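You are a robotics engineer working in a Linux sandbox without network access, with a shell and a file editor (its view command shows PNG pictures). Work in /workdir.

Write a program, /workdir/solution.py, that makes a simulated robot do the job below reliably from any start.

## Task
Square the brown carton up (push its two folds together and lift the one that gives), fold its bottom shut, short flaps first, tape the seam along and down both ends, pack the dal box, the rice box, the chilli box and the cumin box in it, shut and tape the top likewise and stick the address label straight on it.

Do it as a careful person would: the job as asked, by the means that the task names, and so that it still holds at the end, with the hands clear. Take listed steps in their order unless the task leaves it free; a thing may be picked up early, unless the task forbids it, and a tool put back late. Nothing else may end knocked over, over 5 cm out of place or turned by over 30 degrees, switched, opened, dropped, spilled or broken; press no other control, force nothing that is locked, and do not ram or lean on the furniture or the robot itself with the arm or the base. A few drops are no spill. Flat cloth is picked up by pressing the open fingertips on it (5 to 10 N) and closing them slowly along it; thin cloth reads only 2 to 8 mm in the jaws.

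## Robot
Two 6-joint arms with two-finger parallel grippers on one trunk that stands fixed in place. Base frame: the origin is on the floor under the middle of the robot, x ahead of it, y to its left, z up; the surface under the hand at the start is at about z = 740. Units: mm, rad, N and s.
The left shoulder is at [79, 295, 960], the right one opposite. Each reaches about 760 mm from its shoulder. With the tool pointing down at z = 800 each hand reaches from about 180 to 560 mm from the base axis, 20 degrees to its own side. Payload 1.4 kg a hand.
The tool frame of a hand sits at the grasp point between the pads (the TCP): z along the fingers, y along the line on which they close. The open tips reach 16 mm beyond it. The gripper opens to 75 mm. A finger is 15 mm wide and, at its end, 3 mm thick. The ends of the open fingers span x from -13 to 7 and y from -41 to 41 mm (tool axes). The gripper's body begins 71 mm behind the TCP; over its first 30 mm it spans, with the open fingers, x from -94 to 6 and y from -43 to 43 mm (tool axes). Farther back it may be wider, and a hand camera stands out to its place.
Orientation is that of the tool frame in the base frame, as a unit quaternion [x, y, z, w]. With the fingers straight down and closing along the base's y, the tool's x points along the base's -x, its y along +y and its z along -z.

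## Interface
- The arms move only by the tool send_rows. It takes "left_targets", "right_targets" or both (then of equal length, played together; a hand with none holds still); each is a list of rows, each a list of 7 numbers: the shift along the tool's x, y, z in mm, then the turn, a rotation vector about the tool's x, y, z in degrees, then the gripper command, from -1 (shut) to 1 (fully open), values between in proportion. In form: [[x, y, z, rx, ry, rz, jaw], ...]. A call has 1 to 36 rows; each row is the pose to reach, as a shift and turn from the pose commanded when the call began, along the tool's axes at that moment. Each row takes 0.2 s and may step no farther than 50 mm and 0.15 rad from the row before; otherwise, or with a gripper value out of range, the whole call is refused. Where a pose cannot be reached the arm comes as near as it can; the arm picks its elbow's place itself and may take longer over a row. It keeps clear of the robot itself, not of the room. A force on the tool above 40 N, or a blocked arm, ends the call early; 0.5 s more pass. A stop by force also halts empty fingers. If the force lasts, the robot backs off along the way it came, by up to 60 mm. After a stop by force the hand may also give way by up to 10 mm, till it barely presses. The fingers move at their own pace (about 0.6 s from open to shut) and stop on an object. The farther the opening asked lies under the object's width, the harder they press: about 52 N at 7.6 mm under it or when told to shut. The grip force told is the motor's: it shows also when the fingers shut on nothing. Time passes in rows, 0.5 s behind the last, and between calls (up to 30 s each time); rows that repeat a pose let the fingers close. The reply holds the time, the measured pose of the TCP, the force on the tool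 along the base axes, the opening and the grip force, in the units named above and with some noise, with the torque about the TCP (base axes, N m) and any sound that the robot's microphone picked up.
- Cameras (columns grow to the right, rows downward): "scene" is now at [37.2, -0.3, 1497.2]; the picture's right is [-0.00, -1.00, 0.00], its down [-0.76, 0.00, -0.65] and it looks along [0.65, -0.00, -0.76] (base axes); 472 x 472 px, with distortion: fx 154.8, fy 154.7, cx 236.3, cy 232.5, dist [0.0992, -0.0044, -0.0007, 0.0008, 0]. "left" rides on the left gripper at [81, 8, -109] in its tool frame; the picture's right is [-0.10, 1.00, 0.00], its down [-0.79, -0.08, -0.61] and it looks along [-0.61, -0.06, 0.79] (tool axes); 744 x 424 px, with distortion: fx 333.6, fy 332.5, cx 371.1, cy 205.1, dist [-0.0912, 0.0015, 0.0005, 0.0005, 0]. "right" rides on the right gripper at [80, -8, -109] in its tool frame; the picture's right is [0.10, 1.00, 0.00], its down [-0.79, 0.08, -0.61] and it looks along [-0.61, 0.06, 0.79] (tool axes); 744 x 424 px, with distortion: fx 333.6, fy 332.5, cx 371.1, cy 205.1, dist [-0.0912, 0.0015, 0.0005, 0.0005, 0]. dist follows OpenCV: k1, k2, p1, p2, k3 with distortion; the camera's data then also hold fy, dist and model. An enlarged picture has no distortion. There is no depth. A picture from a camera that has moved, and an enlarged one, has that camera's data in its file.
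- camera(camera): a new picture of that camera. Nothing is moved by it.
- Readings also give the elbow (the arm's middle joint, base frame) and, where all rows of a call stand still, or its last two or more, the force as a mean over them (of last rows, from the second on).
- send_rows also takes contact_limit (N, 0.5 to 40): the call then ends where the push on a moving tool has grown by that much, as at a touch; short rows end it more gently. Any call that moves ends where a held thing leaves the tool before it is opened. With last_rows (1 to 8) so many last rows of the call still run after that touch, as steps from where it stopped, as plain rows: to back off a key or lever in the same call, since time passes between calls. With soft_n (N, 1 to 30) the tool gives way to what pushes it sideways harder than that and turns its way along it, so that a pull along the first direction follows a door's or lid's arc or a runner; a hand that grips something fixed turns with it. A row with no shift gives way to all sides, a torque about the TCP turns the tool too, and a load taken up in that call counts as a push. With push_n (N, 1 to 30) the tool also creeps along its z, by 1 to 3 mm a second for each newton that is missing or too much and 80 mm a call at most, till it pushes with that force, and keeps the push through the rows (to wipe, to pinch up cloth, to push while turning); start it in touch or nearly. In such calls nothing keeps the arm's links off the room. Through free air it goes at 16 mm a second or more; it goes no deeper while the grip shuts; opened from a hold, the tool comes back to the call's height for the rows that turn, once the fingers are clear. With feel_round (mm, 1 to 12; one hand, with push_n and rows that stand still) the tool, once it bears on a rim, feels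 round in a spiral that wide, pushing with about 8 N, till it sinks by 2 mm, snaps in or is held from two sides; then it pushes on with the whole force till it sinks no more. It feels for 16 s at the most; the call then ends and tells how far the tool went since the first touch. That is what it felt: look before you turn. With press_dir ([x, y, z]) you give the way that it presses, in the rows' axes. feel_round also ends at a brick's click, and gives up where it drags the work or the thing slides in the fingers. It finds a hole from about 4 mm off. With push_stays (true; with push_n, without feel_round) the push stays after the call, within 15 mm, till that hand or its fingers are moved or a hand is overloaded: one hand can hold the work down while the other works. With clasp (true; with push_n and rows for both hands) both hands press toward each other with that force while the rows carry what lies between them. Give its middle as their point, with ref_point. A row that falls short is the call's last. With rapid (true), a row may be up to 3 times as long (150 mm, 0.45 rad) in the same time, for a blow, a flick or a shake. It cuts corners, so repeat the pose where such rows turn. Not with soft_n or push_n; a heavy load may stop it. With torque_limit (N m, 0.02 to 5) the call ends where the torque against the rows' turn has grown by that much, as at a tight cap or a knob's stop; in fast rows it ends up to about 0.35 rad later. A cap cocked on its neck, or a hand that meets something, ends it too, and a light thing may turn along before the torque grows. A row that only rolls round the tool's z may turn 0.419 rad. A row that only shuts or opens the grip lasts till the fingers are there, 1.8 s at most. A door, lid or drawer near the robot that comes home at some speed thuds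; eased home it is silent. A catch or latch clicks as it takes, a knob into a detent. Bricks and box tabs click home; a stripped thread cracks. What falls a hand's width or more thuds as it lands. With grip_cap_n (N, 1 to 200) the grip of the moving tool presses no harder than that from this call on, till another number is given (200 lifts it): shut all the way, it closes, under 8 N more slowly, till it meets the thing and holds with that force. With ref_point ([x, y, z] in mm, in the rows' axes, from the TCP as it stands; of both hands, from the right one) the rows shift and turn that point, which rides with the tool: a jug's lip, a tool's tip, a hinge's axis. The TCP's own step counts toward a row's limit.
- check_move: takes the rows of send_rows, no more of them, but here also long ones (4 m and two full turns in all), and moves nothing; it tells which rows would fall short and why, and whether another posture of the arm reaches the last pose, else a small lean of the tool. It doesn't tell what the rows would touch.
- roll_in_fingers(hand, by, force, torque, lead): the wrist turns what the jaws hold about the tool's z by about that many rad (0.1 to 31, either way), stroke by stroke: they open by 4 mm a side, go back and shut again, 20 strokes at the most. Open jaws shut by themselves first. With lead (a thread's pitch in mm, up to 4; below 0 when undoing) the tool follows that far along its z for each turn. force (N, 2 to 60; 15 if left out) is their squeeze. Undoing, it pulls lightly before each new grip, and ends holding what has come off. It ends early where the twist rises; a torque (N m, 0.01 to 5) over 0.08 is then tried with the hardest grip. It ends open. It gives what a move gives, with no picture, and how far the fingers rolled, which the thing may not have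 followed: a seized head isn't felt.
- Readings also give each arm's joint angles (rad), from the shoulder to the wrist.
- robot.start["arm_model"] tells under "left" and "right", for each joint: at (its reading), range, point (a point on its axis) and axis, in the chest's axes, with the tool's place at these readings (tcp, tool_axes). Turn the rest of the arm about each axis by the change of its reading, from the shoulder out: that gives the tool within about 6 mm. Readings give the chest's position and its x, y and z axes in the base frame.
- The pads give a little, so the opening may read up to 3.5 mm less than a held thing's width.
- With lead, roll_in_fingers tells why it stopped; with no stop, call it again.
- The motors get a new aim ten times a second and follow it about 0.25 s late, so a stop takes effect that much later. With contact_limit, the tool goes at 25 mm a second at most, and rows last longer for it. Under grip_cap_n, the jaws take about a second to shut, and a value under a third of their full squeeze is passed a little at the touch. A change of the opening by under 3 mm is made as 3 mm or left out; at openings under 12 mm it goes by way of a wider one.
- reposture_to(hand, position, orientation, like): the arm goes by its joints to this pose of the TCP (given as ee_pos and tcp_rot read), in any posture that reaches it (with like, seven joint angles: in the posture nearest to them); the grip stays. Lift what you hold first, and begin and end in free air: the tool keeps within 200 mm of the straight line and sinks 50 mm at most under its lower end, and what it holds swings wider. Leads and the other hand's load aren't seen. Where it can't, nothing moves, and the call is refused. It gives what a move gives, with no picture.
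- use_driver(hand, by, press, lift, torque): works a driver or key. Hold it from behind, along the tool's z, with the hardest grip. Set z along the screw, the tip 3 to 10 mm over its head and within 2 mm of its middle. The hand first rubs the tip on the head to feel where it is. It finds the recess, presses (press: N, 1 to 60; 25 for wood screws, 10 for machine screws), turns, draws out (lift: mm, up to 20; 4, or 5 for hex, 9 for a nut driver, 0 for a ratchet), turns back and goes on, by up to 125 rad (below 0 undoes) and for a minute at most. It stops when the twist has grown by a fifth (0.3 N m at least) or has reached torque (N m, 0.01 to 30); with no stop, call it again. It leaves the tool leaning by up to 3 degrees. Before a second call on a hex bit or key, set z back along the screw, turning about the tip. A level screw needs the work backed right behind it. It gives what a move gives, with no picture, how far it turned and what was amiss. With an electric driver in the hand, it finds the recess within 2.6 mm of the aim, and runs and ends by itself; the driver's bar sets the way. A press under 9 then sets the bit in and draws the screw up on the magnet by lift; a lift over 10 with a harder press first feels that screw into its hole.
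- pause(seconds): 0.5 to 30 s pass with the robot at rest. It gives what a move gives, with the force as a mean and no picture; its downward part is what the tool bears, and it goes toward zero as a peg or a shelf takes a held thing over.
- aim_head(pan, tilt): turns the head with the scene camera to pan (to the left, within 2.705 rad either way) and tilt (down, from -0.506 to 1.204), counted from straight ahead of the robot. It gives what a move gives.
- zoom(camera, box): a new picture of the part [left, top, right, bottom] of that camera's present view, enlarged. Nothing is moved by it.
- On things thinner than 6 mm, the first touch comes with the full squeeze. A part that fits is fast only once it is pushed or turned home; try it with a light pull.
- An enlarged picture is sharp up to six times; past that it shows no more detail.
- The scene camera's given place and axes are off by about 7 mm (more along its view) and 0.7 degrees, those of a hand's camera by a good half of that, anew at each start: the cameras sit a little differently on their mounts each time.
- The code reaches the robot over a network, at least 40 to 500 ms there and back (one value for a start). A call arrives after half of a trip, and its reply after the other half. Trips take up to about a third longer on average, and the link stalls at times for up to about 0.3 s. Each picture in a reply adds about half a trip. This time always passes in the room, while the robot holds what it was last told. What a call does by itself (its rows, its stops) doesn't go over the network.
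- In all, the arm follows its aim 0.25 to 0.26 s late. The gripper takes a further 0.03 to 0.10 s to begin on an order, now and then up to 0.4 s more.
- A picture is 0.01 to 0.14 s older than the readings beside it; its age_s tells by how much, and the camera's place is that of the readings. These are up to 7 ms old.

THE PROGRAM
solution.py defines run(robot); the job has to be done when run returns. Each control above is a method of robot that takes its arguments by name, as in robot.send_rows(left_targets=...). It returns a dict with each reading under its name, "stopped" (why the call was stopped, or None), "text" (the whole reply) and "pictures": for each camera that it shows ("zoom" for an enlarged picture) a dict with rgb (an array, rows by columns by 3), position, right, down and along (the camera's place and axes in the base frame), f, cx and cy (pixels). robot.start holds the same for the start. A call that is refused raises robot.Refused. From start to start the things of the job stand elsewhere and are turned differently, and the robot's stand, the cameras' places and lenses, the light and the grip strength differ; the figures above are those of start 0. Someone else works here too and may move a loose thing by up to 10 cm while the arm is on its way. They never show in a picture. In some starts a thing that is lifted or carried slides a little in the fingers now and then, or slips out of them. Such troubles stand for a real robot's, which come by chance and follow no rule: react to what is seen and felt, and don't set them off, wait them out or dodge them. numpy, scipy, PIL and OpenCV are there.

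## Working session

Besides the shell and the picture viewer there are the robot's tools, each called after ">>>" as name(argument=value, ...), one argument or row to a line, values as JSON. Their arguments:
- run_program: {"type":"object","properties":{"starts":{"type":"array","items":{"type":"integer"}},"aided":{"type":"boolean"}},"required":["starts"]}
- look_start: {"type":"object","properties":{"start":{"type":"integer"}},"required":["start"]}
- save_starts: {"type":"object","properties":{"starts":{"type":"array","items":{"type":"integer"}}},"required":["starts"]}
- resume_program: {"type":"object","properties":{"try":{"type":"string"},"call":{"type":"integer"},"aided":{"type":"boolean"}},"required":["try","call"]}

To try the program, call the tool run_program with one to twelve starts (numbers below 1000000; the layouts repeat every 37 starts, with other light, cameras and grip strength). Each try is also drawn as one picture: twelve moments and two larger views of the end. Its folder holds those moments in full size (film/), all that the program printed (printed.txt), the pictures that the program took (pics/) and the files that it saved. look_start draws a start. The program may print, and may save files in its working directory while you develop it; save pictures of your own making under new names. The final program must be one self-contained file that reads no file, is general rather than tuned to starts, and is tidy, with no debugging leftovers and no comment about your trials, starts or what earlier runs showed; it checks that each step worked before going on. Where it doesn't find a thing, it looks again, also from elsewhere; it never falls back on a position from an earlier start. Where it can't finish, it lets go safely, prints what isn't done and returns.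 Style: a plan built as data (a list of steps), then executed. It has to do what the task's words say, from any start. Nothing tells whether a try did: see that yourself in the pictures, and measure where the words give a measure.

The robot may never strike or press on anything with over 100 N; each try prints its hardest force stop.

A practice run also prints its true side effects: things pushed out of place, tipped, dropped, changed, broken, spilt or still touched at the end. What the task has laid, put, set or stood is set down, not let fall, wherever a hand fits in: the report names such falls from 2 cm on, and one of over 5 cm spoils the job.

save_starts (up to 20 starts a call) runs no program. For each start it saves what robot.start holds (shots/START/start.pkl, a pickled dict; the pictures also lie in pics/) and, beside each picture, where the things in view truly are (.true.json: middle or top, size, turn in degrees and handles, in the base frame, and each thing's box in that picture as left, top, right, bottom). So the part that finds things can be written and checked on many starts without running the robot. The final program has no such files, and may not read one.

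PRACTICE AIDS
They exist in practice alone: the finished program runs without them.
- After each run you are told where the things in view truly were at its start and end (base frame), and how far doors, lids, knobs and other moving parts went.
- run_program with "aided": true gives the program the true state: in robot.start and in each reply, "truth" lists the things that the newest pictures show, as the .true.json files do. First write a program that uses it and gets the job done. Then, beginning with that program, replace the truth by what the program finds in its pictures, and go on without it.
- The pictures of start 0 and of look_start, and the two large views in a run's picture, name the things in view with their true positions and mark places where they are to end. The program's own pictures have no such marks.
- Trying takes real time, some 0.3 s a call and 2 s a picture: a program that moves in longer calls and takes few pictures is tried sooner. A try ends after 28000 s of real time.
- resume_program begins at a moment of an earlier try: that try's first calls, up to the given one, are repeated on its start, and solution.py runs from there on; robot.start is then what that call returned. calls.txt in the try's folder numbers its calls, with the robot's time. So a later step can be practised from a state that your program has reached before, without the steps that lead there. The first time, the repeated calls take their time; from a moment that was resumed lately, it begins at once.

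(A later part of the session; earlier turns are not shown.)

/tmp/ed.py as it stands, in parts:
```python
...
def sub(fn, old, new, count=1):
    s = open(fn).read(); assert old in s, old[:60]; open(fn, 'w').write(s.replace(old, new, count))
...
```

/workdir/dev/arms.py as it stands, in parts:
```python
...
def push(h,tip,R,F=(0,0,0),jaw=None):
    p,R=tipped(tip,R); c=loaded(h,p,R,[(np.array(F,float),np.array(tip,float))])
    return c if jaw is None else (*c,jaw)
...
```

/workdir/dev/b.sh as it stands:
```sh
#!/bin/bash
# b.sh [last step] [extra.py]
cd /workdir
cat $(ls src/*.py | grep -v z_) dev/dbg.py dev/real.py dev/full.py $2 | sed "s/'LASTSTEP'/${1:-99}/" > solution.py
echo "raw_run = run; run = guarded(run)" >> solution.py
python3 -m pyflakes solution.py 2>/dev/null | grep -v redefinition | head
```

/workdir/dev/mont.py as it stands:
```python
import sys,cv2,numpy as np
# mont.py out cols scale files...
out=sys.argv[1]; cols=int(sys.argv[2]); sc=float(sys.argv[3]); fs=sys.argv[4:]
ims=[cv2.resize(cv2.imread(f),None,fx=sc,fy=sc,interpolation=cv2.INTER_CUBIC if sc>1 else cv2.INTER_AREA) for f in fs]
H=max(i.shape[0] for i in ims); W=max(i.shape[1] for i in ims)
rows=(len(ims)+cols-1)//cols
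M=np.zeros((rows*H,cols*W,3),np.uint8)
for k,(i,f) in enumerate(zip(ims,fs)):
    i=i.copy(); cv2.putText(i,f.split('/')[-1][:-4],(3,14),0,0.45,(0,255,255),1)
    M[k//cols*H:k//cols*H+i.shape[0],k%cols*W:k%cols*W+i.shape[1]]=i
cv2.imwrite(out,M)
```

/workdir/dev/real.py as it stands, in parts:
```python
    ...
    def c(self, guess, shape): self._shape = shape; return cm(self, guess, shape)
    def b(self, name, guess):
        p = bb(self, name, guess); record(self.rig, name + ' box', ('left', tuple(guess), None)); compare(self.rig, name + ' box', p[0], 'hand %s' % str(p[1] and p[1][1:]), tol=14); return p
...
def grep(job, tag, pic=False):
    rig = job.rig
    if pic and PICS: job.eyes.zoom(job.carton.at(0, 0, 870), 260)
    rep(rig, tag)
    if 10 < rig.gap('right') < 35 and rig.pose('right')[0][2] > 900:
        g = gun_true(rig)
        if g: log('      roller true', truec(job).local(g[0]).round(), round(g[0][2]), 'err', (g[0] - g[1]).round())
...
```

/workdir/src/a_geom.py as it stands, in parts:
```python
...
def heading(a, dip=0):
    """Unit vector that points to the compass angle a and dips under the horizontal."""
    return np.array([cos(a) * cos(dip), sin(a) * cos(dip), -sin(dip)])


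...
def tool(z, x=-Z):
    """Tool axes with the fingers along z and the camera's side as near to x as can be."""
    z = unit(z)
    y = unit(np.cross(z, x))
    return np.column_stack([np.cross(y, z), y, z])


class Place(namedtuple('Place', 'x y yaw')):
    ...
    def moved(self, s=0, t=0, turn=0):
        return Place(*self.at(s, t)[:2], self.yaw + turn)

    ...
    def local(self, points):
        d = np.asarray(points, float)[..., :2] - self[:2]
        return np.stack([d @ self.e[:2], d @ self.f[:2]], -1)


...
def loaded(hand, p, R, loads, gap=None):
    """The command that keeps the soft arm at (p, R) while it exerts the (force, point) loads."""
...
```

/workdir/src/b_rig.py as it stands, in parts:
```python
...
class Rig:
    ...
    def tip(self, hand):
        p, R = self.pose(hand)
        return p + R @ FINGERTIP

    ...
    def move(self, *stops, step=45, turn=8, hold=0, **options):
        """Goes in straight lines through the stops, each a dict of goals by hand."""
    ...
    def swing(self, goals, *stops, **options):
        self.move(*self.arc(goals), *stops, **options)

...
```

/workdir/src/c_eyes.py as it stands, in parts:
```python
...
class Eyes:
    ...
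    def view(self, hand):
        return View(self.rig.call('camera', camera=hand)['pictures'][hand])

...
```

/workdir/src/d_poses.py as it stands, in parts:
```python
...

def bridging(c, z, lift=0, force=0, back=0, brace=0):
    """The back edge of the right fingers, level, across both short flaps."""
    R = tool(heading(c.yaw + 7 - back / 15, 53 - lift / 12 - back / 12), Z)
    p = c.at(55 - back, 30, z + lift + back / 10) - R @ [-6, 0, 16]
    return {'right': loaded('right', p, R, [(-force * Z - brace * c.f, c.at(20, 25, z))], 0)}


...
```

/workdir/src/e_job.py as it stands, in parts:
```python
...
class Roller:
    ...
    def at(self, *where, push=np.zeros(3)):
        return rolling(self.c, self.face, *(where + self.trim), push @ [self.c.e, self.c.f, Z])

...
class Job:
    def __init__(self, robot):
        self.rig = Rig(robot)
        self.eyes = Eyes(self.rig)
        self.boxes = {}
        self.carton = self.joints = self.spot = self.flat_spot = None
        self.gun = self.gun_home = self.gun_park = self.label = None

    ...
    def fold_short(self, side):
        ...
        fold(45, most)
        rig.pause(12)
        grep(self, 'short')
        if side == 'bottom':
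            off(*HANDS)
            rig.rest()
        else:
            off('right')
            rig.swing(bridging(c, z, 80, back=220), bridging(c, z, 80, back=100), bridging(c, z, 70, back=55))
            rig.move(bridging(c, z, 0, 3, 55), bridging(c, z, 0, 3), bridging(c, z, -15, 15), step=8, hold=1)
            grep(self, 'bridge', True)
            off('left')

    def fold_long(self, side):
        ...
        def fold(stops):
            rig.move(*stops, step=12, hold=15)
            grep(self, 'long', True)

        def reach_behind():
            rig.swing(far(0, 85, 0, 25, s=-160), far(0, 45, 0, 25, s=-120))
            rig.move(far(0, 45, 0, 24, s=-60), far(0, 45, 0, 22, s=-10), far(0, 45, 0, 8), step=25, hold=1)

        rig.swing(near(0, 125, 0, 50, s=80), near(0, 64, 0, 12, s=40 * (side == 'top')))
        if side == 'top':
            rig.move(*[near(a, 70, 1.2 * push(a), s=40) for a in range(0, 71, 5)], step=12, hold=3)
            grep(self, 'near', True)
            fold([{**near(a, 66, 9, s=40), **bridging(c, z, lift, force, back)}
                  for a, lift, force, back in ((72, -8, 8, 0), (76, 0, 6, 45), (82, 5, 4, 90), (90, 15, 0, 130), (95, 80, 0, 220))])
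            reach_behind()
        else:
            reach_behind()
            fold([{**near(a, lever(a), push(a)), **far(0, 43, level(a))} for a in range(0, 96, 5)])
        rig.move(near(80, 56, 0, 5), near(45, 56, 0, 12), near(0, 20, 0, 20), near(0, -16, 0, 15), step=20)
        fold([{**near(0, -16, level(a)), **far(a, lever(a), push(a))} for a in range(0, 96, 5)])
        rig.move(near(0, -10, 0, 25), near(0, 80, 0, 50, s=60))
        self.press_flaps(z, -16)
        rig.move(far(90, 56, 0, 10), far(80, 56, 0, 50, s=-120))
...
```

```bash
cd /workdir && cat src/b_rig.py && cat dev/dbg.py dev/real.py dev/full.py dev/at.sh dev/f.sh
```

```text
# ---------------------------------------------------------------- moving

REST = {h: Goal(np.array([270.0, 560 * s, 1040]), tool(heading(50 * s, 50))) for h, s in SIDE.items()}


class Rig:
    """Both arms, moved through goals in the base frame."""

    def __init__(self, robot):
        self.robot = robot
        self.state = robot.start
        self.aim = {h: Goal(*self.pose(h), min(75, self.gap(h) + 0.5)) for h in HANDS}
        self.heard = ''

    def pose(self, hand):
        return np.array(self.state[hand + '_ee_pos']), Rotation.from_quat(self.state[hand + '_tcp_rot']).as_matrix()

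    def tip(self, hand):
        p, R = self.pose(hand)
        return p + R @ FINGERTIP

    def gap(self, hand):
        return self.state[hand + '_finger_gap']

    def call(self, name, **arguments):
        self.state = {**self.state, **getattr(self.robot, name)(**arguments)}
        self.heard += ''.join(line for line in self.state['text'].splitlines() if line.startswith('heard'))
        return self.state

    def pause(self, seconds):
        self.call('pause', seconds=seconds)

    def move(self, *stops, step=45, turn=8, hold=0, **options):
        """Goes in straight lines through the stops, each a dict of goals by hand."""
        now = {h: self.aim[h] for h in HANDS if any(h in stop for stop in stops)}
        rows = []
        for stop in stops:
            stop = {h: stop.get(h, now[h]) for h in now}
            stop = {h: g if g.gap is not None else g._replace(gap=now[h].gap) for h, g in stop.items()}
            spin = {h: Rotation.from_matrix(now[h].R.T @ stop[h].R).as_rotvec() for h in now}
            n = max(max(np.linalg.norm(stop[h].p - now[h].p) / step, np.degrees(np.linalg.norm(spin[h])) / turn) for h in now)
            n = max(1, int(np.ceil(n - 1e-6)))
            for k in np.arange(1, n + 1) / n:
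                rows.append({h: Goal(now[h].p + k * (stop[h].p - now[h].p),
                                     now[h].R @ Rotation.from_rotvec(k * spin[h]).as_matrix(), stop[h].gap) for h in now})
            now = stop
        rows += rows[-1:] * hold
        for first in range(0, len(rows), 36):
            self.send(rows[first:first + 36], options)

    def send(self, rows, options):
        targets = {}
        for h in rows[0]:
            p, R, _ = self.aim[h]
            targets[h + '_targets'] = [[*map(float, R.T @ (row[h].p - p)),
                                        *map(float, Rotation.from_matrix(R.T @ row[h].R).as_rotvec(degrees=True)),
                                        float(np.clip(row[h].gap / 37.5 - 1, -1, 1))] for row in rows]
        reply = self.call('send_rows', **targets, **options)
        self.aim.update(rows[-1])
        for h in HANDS:
            fell_short = re.search(r'%s hand out of reach[^(]*\b%d \(' % (h, len(rows)), reply['text'])
            if reply['stopped'] or fell_short or h in rows[0] and 'now the measured' in reply['text']:
                self.aim[h] = Goal(*self.pose(h), self.aim[h].gap)
        if reply['stopped']:
            raise (Slipped if 'left the tool' in reply['stopped'] else Trouble)('a move ended early: ' + reply['stopped'])

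    def arc(self, goals):
        """Stops that lead to the goals by turning the joints evenly."""
        ends = {h: (solve(h, *self.aim[h][:2])[0], solve(h, *g[:2])[0]) for h, g in goals.items()}
        n = 1 + int(max(np.abs(b - a).max() for a, b in ends.values()) / 7)
        return [{h: Goal(*chain(h, a + (b - a) * k / n)[:2], goals[h].gap) for h, (a, b) in ends.items()}
                for k in range(1, n + 1)]

    def swing(self, goals, *stops, **options):
        self.move(*self.arc(goals), *stops, **options)

    def shifted(self, by, hands=HANDS, gap=None):
        """Goals that lie by that much from where the hands are now."""
        return {h: Goal(self.pose(h)[0] + by, self.pose(h)[1], gap) for h in hands}

    def jaws(self, hand, gap, hold=3, **options):
        self.move({hand: self.aim[hand]._replace(gap=gap)}, hold=hold, **options)

    def rest(self, *hands):
        """Takes the hands out of the way. There, in free air, a lost aim shows and is set right."""
        self.swing({h: REST[h] for h in hands or HANDS}, hold=1)
        for h in hands or HANDS:
            (p, R), wanted = self.pose(h), Rotation.from_matrix(REST[h].R)
            if np.linalg.norm(p - REST[h].p) > 6 or np.degrees((wanted.inv() * Rotation.from_matrix(R)).magnitude()) > 2.5:
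                self.call('reposture_to', hand=h, position=list(REST[h].p), orientation=list(wanted.as_quat()))


# ======== development hooks
import os, pickle, glob, builtins, traceback
np.set_printoptions(suppress=True, linewidth=200)
def log(*a):
    with open('dbg.txt', 'a') as f: builtins.print(*a, file=f)
def T(rig, name):
    for t in rig.state.get('truth', []):
        if t['name'] == name: return t
def cstate(rig):
    o = {}
    for t in rig.state.get('truth', []):
        n = t['name']
        if n.startswith('brown'):
            n = ''.join(w[0] for w in n.split()[2:]) or 'C'
            o[n] = t['now'] if 'now' in t else (t.get('centre', t.get('top')), t.get('yaw'), t.get('tilt'))
    return ' '.join('%s:%s' % (k, str(o[k]).replace('.0', '').replace(' ', '')) for k in (('i',) if 'i' in o else ('C',)) + ('lw','lbf','rbf','fbf','bbf','ltf','rtf','ftf','btf') if k in o and (k in 'iC' or min(abs(o[k]), abs(o[k] - 90)) > 2.2))
def rep(rig, tag='', hands=HANDS):
    o = []
    for h in hands:
        p, R = rig.pose(h)
        if np.linalg.norm(p - REST[h].p) < 30: continue
        o.append('%s tip%s e%s F%s g%.0f' % (h[0], rig.tip(h).round().astype(int), (p - rig.aim[h].p).round().astype(int), np.round(rig.state[h + '_contact_force']).astype(int), rig.gap(h)))
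    log('%s t=%.0f' % (tag, rig.state['time']), ' | '.join(o), cstate(rig))
_send, _call = Rig.send, Rig.call
def send(self, rows, options):
    for h in rows[0]:
        ms = [solve(h, *r[h][:2]) for r in rows]; k = int(np.argmin([m[1] for m in ms]))
        if ms[k][1] < 0.3: log('  !! reach', h, k, len(rows), rows[k][h].p.round(), ms[k][0].round(), round(ms[k][1], 1), [f.name + ':%d' % f.lineno for f in traceback.extract_stack()[-5:-2]])
    try: _send(self, rows, options)
    finally: save_state(self)
def call(self, name, **a):
    if name == 'reposture_to': log('  !! resync', a['hand'], (self.pose(a['hand'])[0] - REST[a['hand']].p).round())
    r = _call(self, name, **a); NCALL[0] += 1
    extra = [l for l in r['text'].split('\n') if l and not l.startswith(('time','left_','right_','chest','head pan','left joints','right joints'))]
    if name in ('send_rows', 'pause') and (extra or r['stopped']): log('  ##', round(r['time']), ' '.join(extra)[:330 if 'reach' in r['text'] else 70])
    return r
Rig.send, Rig.call = send, call
JOB = [None]; NCALL = [0]
def key(s): return np.r_[s['left_ee_pos'], s['right_ee_pos']]
def save_state(rig):
    d = {k: v for k, v in vars(JOB[0]).items() if k not in ('rig', 'eyes')}; E = JOB[0].eyes
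    if JOB[0].spot is not None and not os.path.exists('rooms.pkl'): pickle.dump((E.edges.free, E.fixed.free, E.wide), open('rooms.pkl', 'wb'))
    e = {k: v for k, v in vars(E).items() if k not in ('rig', 'edges', 'fixed', 'wide') and not k.startswith('_')}
    with open('state2.pkl', 'ab') as f: pickle.dump((rig.state['time'], key(rig.state), pack(rig.aim), pack(d), pack(e)), f)
def pack(v):
    if isinstance(v, (Place, Goal, Box)): return ('@', type(v).__name__, tuple(v))
    if isinstance(v, dict): return {k: pack(x) for k, x in v.items()}
    if isinstance(v, list): return [pack(x) for x in v]
    return v
def unpack(v):
    if isinstance(v, tuple) and len(v) == 3 and isinstance(v[0], str) and v[0] == '@': return globals()[v[1]](*v[2])
    if isinstance(v, dict): return {k: unpack(x) for k, x in v.items()}
    if isinstance(v, list): return [unpack(x) for x in v]
    return v
def states(fn):
    with open(fn, 'rb') as f:
        while True:
            try: yield pickle.load(f)
            except EOFError: return
def restore(job):
    JOB[0] = job; s = job.rig.state; best = None
    if s['time'] == 0: return
    for fn in sorted(glob.glob('/workdir/runs/*/state2.pkl'))[::-1]:
        for e in states(fn):
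            if -0.01 < s['time'] - e[0] < 4 and np.abs(e[1] - key(s)).max() < 3 and (best is None or e[0] > best[0]): best = e; src = fn
        if best and abs(best[0] - s['time']) < 0.01: break
    if best:
        job.rig.aim = unpack(best[2]); vars(job).update(unpack(best[3])); vars(job.eyes).update(unpack(best[4]))
        E = job.eyes; E.edges, E.fixed = Room.__new__(Room), Room.__new__(Room); E.edges.free, E.fixed.free, E.wide = pickle.load(open(src.replace('state2', 'rooms'), 'rb'))
    log('restored', best and best[0], s['time'])

def guarded(f):
    def run(robot):
        try: f(robot)
        except Exception: log(traceback.format_exc()[-200:].replace('\n', ' '))
        try: robot.camera(camera='scene')
        except Exception: pass
    return run
def record(rig, name, info):
    pic = dict(list(rig.state['pictures'].values())[0]); pic['rgb'] = cv2.imencode('.png', pic['rgb'])[1]; E = JOB[0].eyes
    with open('looks.pkl', 'ab') as f: pickle.dump(dict(name=name, info=info, pic=pic, truth={t['name']: t for t in rig.state.get('truth', [])}, time=rig.state['time'], poses={h: rig.pose(h) for h in HANDS}, fix=E.fix, grey=E.grey), f)
def truth_place(rig, what, yaw, shape=None):
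    t = T(rig, {'carton': 'brown carton inside', 'tape gun': 'red tape gun', 'label': 'address label'}.get(what, what))
    if t is None: return None
    if what == 'carton':
        p = Place(*t['top'][:2], yaw + wrap(t['yaw'] - yaw, 180)); return p.moved(t=44.5) if shape == 'lying' else p
    if what == 'tape gun': return Place(*t['centre'][:2], yaw + wrap(t['yaw'] - yaw)).moved(*((-55, 17) if t['tilt'] < 90 else (-62, -17)))
    return Place(*t['centre'][:2], yaw + wrap(t['yaw'] + 90 * (what == 'label') - yaw, 180))
def compare(rig, what, place, note, shape=None, tol=7):
    tol += 8 * what.endswith('box')
    tp = place and truth_place(rig, what, place.yaw, shape); e = np.r_[tp.local(place.at()), place.yaw - tp.yaw].round() if tp else None
    with open('err.txt', 'a') as f: builtins.print(round(rig.state['time']), what, shape, note, place and np.round(place), e, file=f)
    if place is None or tp and (np.abs(e) > [tol, tol, 3]).any(): log('   ?eye', what, shape, note, place and np.round(place), 'err', e)
def patch_eyes():
    find, cm, bb, gb, cal, srch = Eyes.find, Eyes.carton, Eyes.box_below, Eyes.gun_below, Eyes.calibrate, Eyes.searches
    def f(self, what, finder, guess, *a):
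        m = find(self, what, finder, guess, *a); shape = getattr(self, '_shape', None) if what == 'carton' else None
        record(self.rig, what, ('scene', guess and tuple(guess), shape))
        if self.fix.any(): compare(self.rig, what, m.place, '%.2f %s' % (m.score, m.joints[1:] if isinstance(m.joints, Box) else np.round(m.joints)), shape)
        if guess and m.place.distance(guess) > 30: log('   moved', what, np.round(guess), np.round(m.place))
        return m
    def c(self, guess, shape): self._shape = shape; return cm(self, guess, shape)
    def b(self, name, guess):
        p = bb(self, name, guess); record(self.rig, name + ' box', ('left', tuple(guess), None)); compare(self.rig, name + ' box', p[0], 'hand %s' % str(p[1] and p[1][1:]), tol=14); return p
    def g(self, guess, spread):
        p = gb(self, guess, spread); record(self.rig, 'tape gun', ('right', tuple(guess), None)); compare(self.rig, 'tape gun', p, 'hand%d rise %d' % (spread, self.gun_rise), tol=14 + spread); return p
    def k(self): cal(self); log('   fix', self.fix.round(2))
    def s(self, z, hand):
        for n, v in enumerate(srch(self, z, hand)):
            if n or JOB[0].spot: log('   search', n, z, hand)
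            yield v
    Eyes.find, Eyes.carton, Eyes.box_below, Eyes.gun_below, Eyes.calibrate, Eyes.searches = f, c, b, g, k, s
patch_eyes()
def gun_true(rig):
    t = T(rig, 'red tape gun')
    if t is None or 'handles' not in t: return None
    p, R = rig.pose('right'); F = JOB[0].eyes.gun_face; u0, w0 = R[:, 0], -F * R[:, 2]; G0 = np.column_stack([u0, np.cross(u0, w0), w0]); c = np.array(t['centre'], float)
    def f(x):
        G = Rotation.from_rotvec(x).as_matrix() @ G0
        return np.r_[G @ [-93.5, 17, 0] - (t['handles'][0] - c), 1.5 * (np.degrees(np.arccos(G[2, 2])) - t['tilt']), (G[:2, 0] @ [-sin(t['yaw']), cos(t['yaw'])]) * 90, x * 2]
    G = Rotation.from_rotvec(least_squares(f, np.zeros(3)).x).as_matrix() @ G0
    return c + G @ [141, 50, 0], p + R @ ROLLER[F]
def grep(job, tag, pic=False):
    rig = job.rig
    if pic and PICS: job.eyes.zoom(job.carton.at(0, 0, 870), 260)
    rep(rig, tag)
    if 10 < rig.gap('right') < 35 and rig.pose('right')[0][2] > 900:
        g = gun_true(rig)
        if g: log('      roller true', truec(job).local(g[0]).round(), round(g[0][2]), 'err', (g[0] - g[1]).round())
def truec(job): return truth_place(job.rig, 'carton', job.carton.yaw) or job.carton
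PICS = True
def run(robot):
    job = Job(robot); restore(job); first = getattr(job, 'step', 0) + (0 if not hasattr(job, 'done') else job.done)
    for k, (what, step, *args) in list(enumerate(PLAN))[first:LAST]:
        job.step, job.done = k, 0
        log('==', k, what, 'call', NCALL[0], 't=%.0f' % job.rig.state['time'])
        step(job, *args)
        if k == 0: log('== spot', np.round(job.spot), 'flat', np.round(job.flat_spot), 'park', np.round(job.gun_park))
        job.done = 1; job.rig.pause(0.5); save_state(job.rig)
    log('== END', 't=%.0f' % job.rig.state['time'])
LAST = int('LASTSTEP')
#!/bin/bash
# at.sh run step : number of the call before that step
t=$(grep "^== $2 " /workdir/runs/$1/dbg.txt | sed 's/.*t=//'); awk -v t=$t '$2<t+0.6 && $4=="pause"{l=$0} END{print l}' /workdir/runs/$1/calls.txt
#!/bin/bash
grep -v 'heard: rip' | sed 's/  */ /g; s/\[ /[/g; s/,None//; s/\.0\b//g; s/\. / /g; s/\.\]/]/g' | cut -c1-${W:-190}
```

```bash
cd /workdir && cat src/c_eyes.py && ls runs | tail -8 && cat runs/082_start9/dbg.txt | W=200 dev/f.sh | tail; cat runs/081_start9/dbg.txt | W=200 dev/f.sh | tail -12
```

```text
# ---------------------------------------------------------------- finding the things

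ANY_YAW = (0, 45, 90, 135)


def carton_in(view, shape, yaw):
    blobs = view.blobs(view.mask('brown'), 10, 10)[:2]
    found = best(view.match(blob, model, (yaw, yaw + 30, yaw - 30)) for blob in blobs for model in CARTON[shape])
    return found if shape == 'lying' else turned_to(found, yaw)


def box_in(view, name, spread, fallen):
    """The box as it stands. One that has fallen may also lie on its side or stand on its end."""
    length, width, height = BOXES[name]
    sizes = [(length, width, height)] + [(length, height, width), (height, width, length)] * fallen
    for blob, size in product(view.blobs(view.mask(BOX_COLOURS[name]), 14), sizes):
        m = view.match(hull(blob), cuboid(size, TABLE + size[2], spread), ANY_YAW)
        yield m._replace(score=m.score - 0.03 * (size != sizes[0]), joints=Box(name, *size))


def handles_in(view, model):
    return [view.match(blob, model, ANY_YAW) for blob in view.blobs(view.mask('red'), 4)]


def guns_in(view):
    """Handles with a roll of tape ahead. The joint of each is how far the gun is turned about its handle."""
    for m in handles_in(view, handle(HANDLE_TOP, 1, (115, 15))):
        for end in (m.place.moved(turn=turn).moved(-m.joints[1] / 2) for turn in (0, 180) if m.score > 0.45):
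            if share(view, 'orange', end, (140, 260), (-80, 80), 780).mean() < 0.07:
                continue
            if share(view, 'red', end, (182, 212), (-42, -12), 797).mean() > 0.6:
                yield m._replace(place=end.moved(HANDLE_GRIP[1]), joints=0)
                continue
            grip = view.draw(m.model.parts(m.place, *m.joints))
            for blob in (b for b in view.blobs(view.mask('orange') | view.mask('red'), 30) if (b & grip).any()):
                fit = best(view.match(blob, GUN[roll], [end.yaw])._replace(joints=roll) for roll in (180, 90, -90))
                yield m._replace(place=end.moved(HANDLE_GRIP[-1]), joints=180) if fit.joints == 180 else fit


def labels_in(view, top):
    return [view.match(hull(blob), cuboid((114, 76, 1), top, 1), ANY_YAW) for blob in view.blobs(view.mask('white'), 7)]


def turned_to(match, yaw):
    """The match, turned by half a turn if that brings it nearer to the yaw."""
    return match._replace(place=match.place._replace(yaw=yaw + wrap(match.place.yaw - yaw, 180))) if match.score else match


def share(view, colour, place, s, t, z):
    """For each s along the place, how much of the stretch t across it has that colour."""
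    points = place.points(np.stack(np.meshgrid(np.arange(*s, 2), np.arange(*t, 2), [z], indexing='ij'), -1)[:, :, 0])
    return view.sample(view.mask(colour), points).mean(1)


class Eyes:
    def __init__(self, rig):
        self.rig = rig
        self.fix, self.grey, self.wide, self.edges, self.fixed = np.zeros(6), None, None, None, None
        self.gun_face, self.gun_edge, self.gun_rise = 1, 0, 0
        self.fallen = set()

    def view(self, hand):
        return View(self.rig.call('camera', camera=hand)['pictures'][hand])

    def turn_head(self, pan=0, tilt=0.95):
        self.rig.call('aim_head', pan=pan, tilt=tilt)
        self.wide = self.rig.call('camera', camera='scene')['pictures']['scene']

    def zoom(self, point, half):
        """An enlarged view of the scene camera, that many mm to each side of the point."""
        lens = Lens(self.wide, self.fix)
        ray = (lens.project(point) - lens.centre) / lens.f
        size = np.array(self.wide['rgb'].shape[1::-1])
        middle = np.clip(lens.centre + lens.f * ray * (1 + self.wide['dist'][0] * (ray @ ray)), 10, size - 10)
        reach = half * lens.f * (1 + 0.8 * (ray @ ray)) / np.linalg.norm(point - lens.position)
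        box = [int(edge) for edge in (*np.maximum(middle - reach, 0), *np.minimum(middle + reach, size))]
        return View(self.rig.call('zoom', camera='scene', box=box)['pictures']['zoom'], self.fix, self.grey)

    def searches(self, z, hand):
        """Sets of views of the whole table: straight ahead, with the head turned, and from a hand above it."""
        over_table = lambda: [self.zoom(np.array([500, y, z]), 340) for y in (-430, 0, 430)]
        yield over_table()
        for pan in (0.7, -0.7):
            self.turn_head(pan)
            views = over_table()
            self.turn_head()
            yield views
        views = []
        for x, y in ((330, 520), (420, 300), (420, 80)) if hand else ():
            self.rig.swing({hand: eased(hand, np.array([x, y * SIDE[hand], 1090]), tool(-Z, -X))}, hold=2)
            views.append(self.view(hand))
        if hand:
            self.rig.rest(hand)
        yield views

    def find(self, what, finder, guess, middle, half, least, hand=None):
        """Looks where the thing was, and then everywhere. A thing found elsewhere gets a closer look."""
        on_table = lambda view: best(m for m in finder(view) if m.score > least and not self.edges.lack(m.place, POINT, -25))
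        closer = lambda place: on_table(self.zoom(place.at(*middle), half))
        found = closer(guess) if guess else NO_MATCH
        if found.score and found.place.distance(guess) < 60:
            return found
        if not found.score:
            found = next(filter(lambda m: m.score, (best(map(on_table, views)) for views in self.searches(middle[2], hand))), None)
        if found is None:
            raise Trouble('cannot find the ' + what)
        return next(m for m in (closer(found.place), found) if m.score)

    def map_table(self):
        view = View(self.wide, self.fix)
        top, fixed, grey = table_map(view)
        self.edges, self.fixed, self.grey = Room(~top), Room(fixed), view.grey + grey

    def calibrate(self):
        """Finds how the scene camera sits on the head: the flat carton has to lie in one place however the head is turned."""
        self.turn_head()
        self.map_table()
        for attempt in range(3):
            c, sights = self.carton(None, 'lying').place, []
            for pan, tilt in ((1.1, 1.2), (0, 0.55), (-1.1, 1.2), (0, 0.95)):
                self.turn_head(pan, tilt)
                view = self.zoom(c.at(-85, 0, TABLE), 290)
                sights.append((view.picture, carton_in(view, 'lying', c.yaw)))
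            sights = [(picture, m) for picture, m in sights if m.score > 0.85 and m.place.distance(c) < 45]
            if len(sights) == 4:
                break

        def miss(x, tolerance):
            parts = lying(Place(*x[6:9]), 2)
            rims = [robust(Lens(picture, x[:6]).outside(m.outline, parts) + x[9], tolerance) / 3 for picture, m in sights]
            return np.concatenate([*rims, x[:6] / [0.4, 0.4, 0.4, 4, 4, 6], x[9:] / 2])

        x = np.r_[self.fix, c, 0]
        for tolerance in (20, 5, 1.5):
            x = least_squares(miss, x, args=(tolerance,)).x
        self.fix = x[:6]
        self.map_table()

    def carton(self, guess, shape):
        yaw = guess.yaw if guess else 85
        middle, half = ((-65, 0, 780), 320) if shape == 'lying' else ((0, 0, 860), 260)
        return self.find('carton', lambda view: [carton_in(view, shape, yaw)], guess, middle, half, 0.8)

    def box(self, name, guess):
        """The place of the box, and its size as it lies."""
        found = self.find(name + ' box', lambda view: box_in(view, name, 1, name in self.fallen), guess, (0, 0, 775), 170, 0.7, 'left')
        return found.place, found.joints

    def box_below(self, name, guess):
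        """The same as the left hand sees it from just above, or no place."""
        matches = box_in(self.view('left'), name, 4, name in self.fallen)
        found = best(m for m in matches if m.score > 0.55 and m.place.distance(guess) < 130)
        return turned_to(found, guess.yaw).place, found.joints

    def packed(self, name, c):
        """Looks into the carton with the left hand."""
        length, width, height = BOXES[name]
        self.rig.swing(peering(c.at(*SLOTS[name][:2], 1085)), hold=2)
        seen = share(self.view('left'), BOX_COLOURS[name], c, (-END, END), (-HALF, HALF), TABLE + height + 8).mean()
        return seen * 4 * END * HALF > length * width / 10

    def gun(self, guess):
        """The place at which the handle is gripped, headed toward the roll."""
        found = self.find('tape gun', guns_in, guess, (40, 0, 775), 280, 0.62, 'right')
        self.gun_face, self.gun_edge, self.gun_rise = 1 if found.joints == 0 else -1, round(sin(found.joints)), 0
        return found.place

    def gun_below(self, guess, spread):
        """The gun as the right hand sees it from above, or None. Its handle may rest on something."""
        model = handle(HANDLE_TOP + self.gun_rise, spread, HANDLE_LENGTH[self.gun_face])
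        found = best(m for m in handles_in(self.view('right'), model) if m.score > 0.7 and m.place.distance(guess) < 160)
        if found.score:
            rise = found.joints[0] - HANDLE_TOP
            self.gun_rise = rise * (rise > 20)
            return turned_to(found, guess.yaw).place.moved(HANDLE_GRIP[self.gun_face] - found.joints[1] / 2)

    def label(self, guess):
        found = self.find('label', lambda view: labels_in(view, LABEL_TOP), guess, (0, 0, LABEL_TOP), 150, 0.8, 'right')
        return turned_to(found, bearing(found.place.at() - arm_base('right'))).place

    def bare_seam(self, c, side):
        """The positions along the seam that no tape covers."""
        cover = share(self.zoom(c.at(z=FACE[side]), 170), 'orange', c, (-110, 111), (-5, 6), FACE[side])
        return np.arange(-110, 111, 2)[cover < 0.7]

    def stuck_label(self, c):
        view = self.zoom(c.at(z=FACE['top']), 190)
        return turned_to(best(m for m in labels_in(view, FACE['top'] + 2) if m.score > 0.7 and m.place.distance(c) < 80), c.yaw).place
078_start9
079_start1
079_start5
080_start3
080_start6
080_start9
081_start9
082_start9
restored 1006.1 1006.1
a t=1006 l tip[431 181 945] e[-2 -1 -3] F[0 -1 -1] g0 | r tip[487 54 814] e[26 14 61] F[-2 -1 16] g0 i:([455,22,748],93) lw:87.8 ltf:110.9 rtf:61.1 btf:-4.4
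b t=1009 l tip[431 181 945] e[-2 -1 -2] F[1 -1 -2] g0 | r tip[485 49 805] e[55 46 109] F[-3 0 26] g0 i:([455,22,748],93) lw:87.8 ltf:110.8 rtf:61.1 btf:-4.4
n0 t=1014 l tip[384 29 919] e[-17 -10 -8] F[-7 1 1] g0 | r tip[483 51 805] e[73 48 109] F[1 -1 26] g0 i:([455,22,748],93) lw:87.8 ltf:110.8 rtf:61.1 ftf:8.6 btf:-4.4
n10 t=1016 l tip[384 22 912] e[-25 -20 -4] F[-11 2 4] g0 | r tip[483 51 805] e[73 48 109] F[2 0 26] g0 i:([455,22,748],93) lw:87.8 ltf:110.8 rtf:61.3 ftf:8.8 btf:-4.4
n20 t=1017 l tip[387 18 910] e[-28 -26 8] F[-14 3 8] g0 | r tip[486 51 805] e[76 47 109] F[2 -1 25] g0 i:([458,20,748],94) lw:87.7 ltf:110.8 rtf:61.4 ftf:9 btf:-4.4
n30 t=1019 l tip[386 11 898] e[-33 -34 11] F[-14 3 9] g0 | r tip[486 51 805] e[76 47 109] F[2 -1 24] g0 i:([458,20,748],94) lw:87.7 ltf:110.8 rtf:61.6 ftf:9 btf:-4.4
n45 t=1021 l tip[383 7 879] e[-37 -40 17] F[-13 1 8] g0 | r tip[486 51 805] e[76 47 109] F[2 0 25] g0 i:([458,20,748],94) lw:87.7 ltf:110.8 rtf:61.7 ftf:9 btf:-4.4
n60 t=1022 l tip[389 7 873] e[-29 -40 34] F[-19 6 16] g0 | r tip[495 49 804] e[85 45 109] F[4 -1 25] g0 i:([467,19,748],92) lw:87.7 ltf:110.9 rtf:61.9 ftf:9.3 btf:-4.4
== 16 fold the short flaps of the top call 0 t=929
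span 228 t=938 l tip[439 129 905] e[36 33 20] F[-5 19 9] g0 | r tip[445 -99 907] e[39 -34 22] F[-3 -18 8] g0 i:([460,13,748],92) lw:87.8 ftf:3 btf:-3.7
spread t=949 l tip[312 31 904] e[5 -1 5] F[0 2 0] g0 | r tip[554 2 928] e[-7 0 5] F[-3 -2 1] g0 i:([453,13,748],91) lw:87.8 btf:-9.3
span 168 t=966 l tip[435 97 896] e[10 5 10] F[-1 3 4] g0 | r tip[435 -71 899] e[7 -4 14] F[-2 -4 3] g0 i:([453,13,748],91) lw:87.8 ltf:29.9 rtf:34.1 btf:-4.3
short t=981 l tip[436 74 834] e[13 -10 20] F[-1 0 4] g0 | r tip[439 -49 835] e[13 11 22] F[0 0 4] g0 i:([453,13,748],91) lw:87.8 ltf:103.3 rtf:101 btf:-4.3
bridge t=1002 l tip[433 76 831] e[11 -8 17] F[0 0 2] g0 | r tip[487 54 814] e[26 14 61] F[-3 -1 16] g0 i:([455,22,748],93) ltf:110.8 rtf:102.4 btf:-4.4
== 17 fold the long flaps of the top call 21 t=1006
near t=1014 l tip[405 48 841] e[-7 -10 14] F[-9 4 7] g0 | r tip[499 54 813] e[37 13 60] F[1 -1 15] g0 i:([489,23,748],79) ltf:110.8 rtf:61.2 ftf:8.7 btf:-4.4
long t=1024 l tip[393 57 796] e[1 1 2] F[0 1 1] g0 | r tip[491 -149 947] e[-1 1 -3] F[0 0 -1] g0 i:([502,-23,748],68) lw:87.8 ltf:84 rtf:61.1 btf:-4.4
long t=1044 l tip[362 -16 828] e[-4 1 -1] F[-2 4 1] g0 | r tip[553 -24 924] e[97 -1 142] F[2 -9 23] g0 i:([450,-19,748],77) ltf:66.4 rtf:61.1 btf:4.1
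 ## 1054 stops so far: 1, the hardest at 41 N stopped in row 26 (left hand): th
run_path>.Trouble: a move ended early: stopped in row 26 (left hand): the force on the tool passed its limit at 41 N (the readings are from after the stop); the commanded pose is now the measured one 
```

```bash
cd /workdir && cat src/bc_models.py | head -45 && grep -n "def loaded" -A22 src/a_geom.py && cat dev/ed.py
```

```text
# ---------------------------------------------------------------- what the things look like

# parts(place, *joints) gives convex parts, of which the first few may show only faintly; a joint has a usual value and a spread
Model = namedtuple('Model', 'parts joints faint', defaults=[0])


def block(place, s, t, z):
    return place.points(list(product(s, t, z)))


def upright(top):
    """The carton with the side to be shut at that height. Its joints are its near, far, left and right flap, and its shear."""
    def parts(c, near, far, left, right, shear):
        flap = lambda a: ((0, top), (FLAP * sin(a), top + FLAP * cos(a)))
        local = [list(product((-END, END), (-HALF, HALF), (TABLE, top))),
                 *[[(s, way * (HALF - d), z) for s in (3 - END, END - 3) for d, z in flap(a)] for way, a in ((-1, near), (1, far))],
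                 *[[(way * (END - d), t, z) for t in (3 - HALF, HALF - 3) for d, z in flap(a)] for way, a in ((1, left), (-1, right))]]
        return [c.points(np.array(part) @ [X, [sin(shear), cos(shear), 0], Z]) for part in local]
    return parts


def lying(c, angle):
    """The carton on its long wall, with its short walls raised by the angle."""
    angle = np.clip(angle, -5, 125)
    layers = ((0, 4), (0, 11), (-172 * cos(angle), 6 + 172 * sin(angle)))
    return [c.points([(s + shift, t, TABLE + z) for s in (-121, 121) for t in (-137, 137) for shift, z in layers])]


UP, AJAR, DOWN, LOOSE, RIGID = (0, 2), (55, 8), (89, 0.3), (0, 10), (0, 0.3)
CARTON = {'lying': [Model(lying, [angle]) for angle in ((2, 0.3), (35, 10), (80, 10))],
          'stand': [Model(upright(FACE['bottom']), [UP, UP, UP, UP, (shear, 10)]) for shear in (0, -20, 20)],
          'bottom ajar': [Model(upright(FACE['bottom']), [UP, UP, *short, LOOSE]) for short in product((DOWN, UP), repeat=2)],
          'open': [Model(upright(FACE['top']), [UP, UP, UP, UP, RIGID])],
          **{side: [Model(upright(FACE[side]), [*long, DOWN, DOWN, RIGID]) for long in ((DOWN, DOWN), *product((AJAR, UP), repeat=2))]
             for side in FACE}}
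BOX_COLOURS = {'dal': 'yellow', 'rice': 'blue', 'chilli': 'red', 'cumin': 'green'}


def cuboid(size, top, spread):
    """A block, and its top face, which keeps its colour best. It may seem to lie higher or lower."""
    s, t = np.outer(size[:2], [-0.5, 0.5])
    return Model(lambda place, z: [block(place, s, t, (z - size[2], z)), block(place, s, t, (z,))], [(top, spread)], 1)

137:def loaded(hand, p, R, loads, gap=None):
138-    """The command that keeps the soft arm at (p, R) while it exerts the (force, point) loads."""
139-    q, margin = solve(hand, p, R)
140-    p0, R0, joints = chain(hand, q)
141-    torque = np.array([sum(np.cross(at - point, force) @ axis for force, at in loads) for point, axis in joints])
142-    p1, R1, _ = chain(hand, np.clip(q + np.degrees(torque / STIFFNESS), LOW + 1.5, HIGH - 1.5))
143-    return Goal(p1, R1, gap)
144-
145-
146-def touch(hand, tip, R, force=(0, 0, 0), gap=None):
147-    """Goal that puts the fingertips at tip, pushing with that force."""
148-    return loaded(hand, tip - R @ FINGERTIP, R, [(np.asarray(force, float), tip)], gap)
149-
150-
151-class Trouble(Exception):
152-    """A step did not work."""
153-
154-
155-class Slipped(Trouble):
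156-    """What a hand carried has left its fingers."""
157-
158-
159-# ---------------------------------------------------------------- the things
import re
def sub(fn, old, new, count=1):
    s = open(fn).read(); assert old in s, old[:60]; open(fn, 'w').write(s.replace(old, new, count))
def between(fn, a, b, new):
    s = open(fn).read(); i = s.index(a); j = s.index(b, i + 1); open(fn, 'w').write(s[:i] + new + s[j:])
```

```bash
cd /workdir && cat > /tmp/e.py <<'EOF'
exec(open('dev/ed.py').read())
sub('src/d_poses.py', """    R = tool(heading(c.yaw + 7 - back / 15, 53 - lift / 12 - back / 12), Z)
    p = c.at(55 - back, 30, z + lift + back / 10) - R @ [-6, 0, 16]
    return {'right': loaded('right', p, R, [(-force * Z - brace * c.f, c.at(20, 25, z))], 0)}""",
"""    R = tool(heading(c.yaw + 7 - back / 15, 49 - lift / 12 - back / 14), Z)
    p = c.at(BRIDGE_TIP - back, 30, z + lift + back / 10) - R @ [-6, 0, 16]
    return {'right': loaded('right', p, R, [(-force * Z - brace * c.f, c.at(20, 25, z))], 0)}""")
sub('src/d_poses.py', "def bridging(", "BRIDGE_TIP = 70\n\n\ndef bridging(")
sub('src/e_job.py', """            rig.swing(bridging(c, z, 80, back=220), bridging(c, z, 80, back=100), bridging(c, z, 70, back=55))
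            rig.move(bridging(c, z, 0, 3, 55), bridging(c, z, 0, 3), bridging(c, z, -15, 15), step=8, hold=1)
            grep(self, 'bridge', True)
            off('left')
""", """            rig.swing(bridging(c, z, 80, back=230), bridging(c, z, 80, back=110), bridging(c, z, 75, back=65))
            rig.move(bridging(c, z, 14, 2.5, 65), bridging(c, z, 20, 2.5), step=8, hold=2)
            grep(self, 'slid'); self.eyes.view('right')
            self.bridge = c.moved(np.clip(BRIDGE_TIP - c.local(rig.tip('right'))[0], 0, 15))
            rig.move(bridging(self.bridge, z, 20, 2.5), bridging(self.bridge, z, -5, 8), bridging(self.bridge, z, -8, 22), step=8, hold=1)
            grep(self, 'bridge', True); self.eyes.view('right')
            off('left')
""")
sub('src/e_job.py', "self.carton = self.joints = self.spot = self.flat_spot = None", "self.carton = self.joints = self.spot = self.flat_spot = self.bridge = None")
sub('src/e_job.py', """            rig.move(*[near(a, 70, 1.2 * push(a), s=40) for a in range(0, 71, 5)], step=12, hold=3)
            grep(self, 'near', True)
            fold([{**near(a, 66, 9, s=40), **bridging(c, z, lift, force, back)}
                  for a, lift, force, back in ((72, -8, 8, 0), (76, 0, 6, 45), (82, 5, 4, 90), (90, 15, 0, 130), (95, 80, 0, 220))])
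""", """            for last in (10, 45, 70):
                rig.move(*[{**near(a, 70, 1.2 * push(a), s=40), **bridging(self.bridge, z, -8, 22, brace=push(a) / 2.5)}
                           for a in range({10: 0, 45: 15, 70: 50}[last], last + 1, 5)], step=12, hold=2)
                grep(self, 'near %d' % last, last == 70)
            fold([{**near(a, 66, 9, s=40), **bridging(self.bridge, z, lift, force, back)}
                  for a, lift, force, back in ((72, -4, 8, 0), (76, 4, 6, 55), (82, 8, 4, 105), (90, 15, 0, 145), (95, 80, 0, 230))])
""")
EOF
python3 /tmp/e.py && dev/b.sh 19 && dev/at.sh 080_start9 15; grep '^== ' runs/080_start9/dbg.txt | tail -3; grep -n "^== " runs/081_start9/dbg.txt; cat /tmp/x.py | head -20; ls /tmp/*.py
```

```text
442 928.9 s pause
== 13 pack the chilli box call 400 t=843
== 14 pack the cumin box call 421 t=885
== 15 fold the short flaps of the top call 442 t=929
2:== 16 fold the short flaps of the top call 0 t=929
8:== 17 fold the long flaps of the top call 21 t=1006
def run(robot):
    job = Job(robot); restore(job); rig = job.rig; z = FACE['top']; c = job.carton
    near = lambda *how, s=0: on_near_flap(c.moved(s), z, *how)
    grep(job, 'a')
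    rig.move(bridging(c, z, -15, 26), step=8, hold=1); grep(job, 'b', True)
    rig.swing(near(0, 125, 0, 50, s=80), near(0, 64, 0, 12, s=40))
    for a0 in (0, 10, 20, 30, 45, 60):
        rig.move(*[{**near(a, 70, min(a * .7, 7.5), s=40), **bridging(c, z, -15, 26, 0, min(a * .4, 3.5))} for a in range(a0, a0 + 11, 5)], step=12, hold=2)
        grep(job, 'n%d' % a0, a0 in (20, 60))
/tmp/a.py
/tmp/e.py
/tmp/e1.py
/tmp/ed.py
/tmp/l.py
/tmp/p.py
/tmp/t.py
/tmp/t1.py
/tmp/t2.py
/tmp/t3.py
/tmp/t4.py
/tmp/t5.py
/tmp/t6.py
/tmp/x.py
```

```bash
cd /workdir && python3 - <<'EOF'
exec(open('dev/ed.py').read())
sub('dev/full.py', "    for k, (what", "    if 'FIRSTSTEP'.isdigit(): first = int('FIRSTSTEP')\n    for k, (what")
sub('dev/b.sh', '''sed "s/'LASTSTEP'/${1:-99}/"''', '''sed "s/'LASTSTEP'/${1:-99}/; s/'FIRSTSTEP'/'${FIRST:-x}'/g"''')
EOF
FIRST=16 dev/b.sh 18
```

```text
(no output)
```

>>> resume_program(
  try="080_start9",
  call=442,
  aided=true,
)

```text
start 9: the program ran to its end; ended at 1005 s after 21 calls; force stops 0; side effects: kit carton right top is still touched; kit carton left top is still touched; picture: runs/083_start9/film.png
truly, at the start (base frame, mm): dal box middle [346.0, 324.0, 773.0], turned -54.0 degrees; brown carton inside top [489.0, -52.0, 828.0], turned -110.0 degrees; rice box middle [503.0, 227.0, 773.0], turned 103.0 degrees; chilli box middle [574.0, 116.0, 770.0], turned -179.0 degrees; cumin box middle [598.0, 319.0, 770.0], turned 107.0 degrees; address label middle [731.0, -377.0, 815.0], turned -86.0 degrees; brown carton back bottom flap middle [384.0, -194.0, 752.0], turned to 0.0 degrees (shut 90.0, open 0.0); brown carton right bottom flap middle [375.0, -229.0, 745.0], turned to -0.0 degrees (shut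 90.0, open 0.0); brown carton front bottom flap middle [442.0, -35.0, 742.0], turned to 0.0 degrees (shut 90.0, open 0.0); brown carton back wall middle [472.0, -227.0, 752.0], turned to 178.0 degrees (shut 90.0, open 0.0); brown carton left bottom flap middle [458.0, -3.0, 749.0], turned to 0.0 degrees (shut 90.0, open 0.0); brown carton left wall middle [543.0, -35.0, 749.0], turned to 2.0 degrees (shut 90.0, open 0.0); brown carton back top flap middle [560.0, -259.0, 752.0], turned to 0.0 degrees (shut 90.0, open 0.0); brown carton front top flap middle [618.0, -100.0, 742.0], turned to 0.0 degrees (shut 90.0, open 0.0); brown carton left top flap middle [627.0, -66.0, 749.0], turned to 0.0 degrees (shut 90.0, open 0.0); red tape gun middle [481.0, -462.0, 769.0], turned -1.0 degrees
truly, at the end (base frame, mm): brown carton middle [358.0, 10.0, 792.0], turned 94.0 degrees; dal box middle [478.0, 76.0, 780.0], turned 97.0 degrees; rice box middle [408.0, 72.0, 780.0], turned 96.0 degrees; chilli box middle [486.0, -50.0, 777.0], turned 96.0 degrees; cumin box middle [415.0, -55.0, 777.0], turned 94.0 degrees; address label middle [731.0, -377.0, 815.0], turned -86.0 degrees; brown carton right top flap middle [440.0, 98.0, 831.0], turned to 100.9 degrees (shut 90.0, open 0.0); brown carton right wall middle [436.0, 140.0, 792.0], turned to 87.8 degrees (shut 90.0, open 0.0); brown carton back top flap middle [533.0, 27.0, 886.0], turned to -3.7 degrees (shut 90.0, open 0.0); brown carton back wall middle [530.0, 27.0, 792.0], turned to 92.2 degrees (shut 90.0, open 0.0); brown carton right bottom flap middle [440.0, 97.0, 745.0], turned to 89.7 degrees (shut 90.0, open 0.0); brown carton front top flap middle [352.0, 9.0, 886.0], turned to -7.9 degrees (shut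 90.0, open 0.0); brown carton back bottom flap middle [487.0, 24.0, 742.0], turned to 90.0 degrees (shut 90.0, open 0.0); brown carton front bottom flap middle [401.0, 12.0, 742.0], turned to 90.0 degrees (shut 90.0, open 0.0); brown carton left top flap middle [448.0, -61.0, 831.0], turned to 101.4 degrees (shut 90.0, open 0.0); brown carton left bottom flap middle [447.0, -60.0, 745.0], turned to 89.7 degrees (shut 90.0, open 0.0)
truly, parts that move: brown carton back bottom flap turns from 90 (shut) to 0 (open) degrees: 0 at the start, 0 to 90.2 on the way, 90 at the end; brown carton right bottom flap turns from 90 (shut) to 0 (open) degrees: -0 at the start, -0 to 89.9 on the way, 89.7 at the end; brown carton front bottom flap turns from 90 (shut) to 0 (open) degrees: 0 at the start, 0 to 90 on the way, 90 at the end; brown carton back wall turns from 90 (shut) to 0 (open) degrees: 178 at the start, 92.2 to 178 on the way, 92.2 at the end; brown carton left bottom flap turns from 90 (shut) to 0 (open) degrees: 0 at the start, 0 to 89.7 on the way, 89.7 at the end; brown carton left wall turns from 90 (shut) to 0 (open) degrees: 2 at the start, 2 to 87.8 on the way, 87.8 at the end; brown carton back top flap turns from 90 (shut) to 0 (open) degrees: 0 at the start, -11.4 to 0 on the way, -3.7 at the end; brown carton front top flap turns from 90 (shut) to 0 (open) degrees: 0 at the start, -20.6 to 4.2 on the way, -7.9 at the end
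```

```bash
cd /workdir && cat runs/083_start9/dbg.txt | W=260 dev/f.sh | tail -5; tail -4 runs/083_start9/calls.txt
```

```text
span 169 t=965 l tip[422 99 896] e[11 5 10] F[-1 3 3] g0 | r tip[427 -70 899] e[7 -4 14] F[-1 -5 4] g0 C:([356,10,792],93,90) lw:87.8 ltf:29.8 rtf:34.3 ftf:-7.9 btf:-4.2
short t=981 l tip[423 76 834] e[13 -9 20] F[0 -2 3] g0 | r tip[431 -47 836] e[13 11 23] F[-2 1 4] g0 C:([356,10,792],93,90) lw:87.8 ltf:101.4 rtf:101.3 ftf:-7.9 btf:-4.2
slid t=1000 l tip[421 76 832] e[12 -9 18] F[1 0 3] g0 | r tip[472 79 857] e[3 -5 6] F[-2 -2 1] g0 C:([357,10,792],93,90) lw:87.8 ltf:81.5 rtf:102.8 ftf:-7.9 btf:-4.4
 ## 1005 the right forearm leant on something, up to 19 N stops so far: 1 stopp
ded early: ' + reply['stopped']) <run_path>.Trouble: a move ended early: stopped in row 23 (right hand): the arm was blocked (forearm on something outside); the commanded pose is now the measured one 
460 999.6 s send_rows
461 999.7 s camera
462 1005.4 s send_rows
463 1005.4 s camera
```

```bash
cd /workdir && ls runs/083_start9/pics/*.png | tail -3; python3 dev/mont.py v/a.png 2 0.8 $(ls runs/083_start9/pics/*right.png | tail -1) $(ls runs/083_start9/film/* | tail -2); ls runs/083_start9/film | tail -4
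```

```text
runs/083_start9/pics/508_zoom.png
runs/083_start9/pics/518_right.png
runs/083_start9/pics/520_scene.png
08_1005s.png
09_1005s.png
10_1005s.png
11_1005s.png
```

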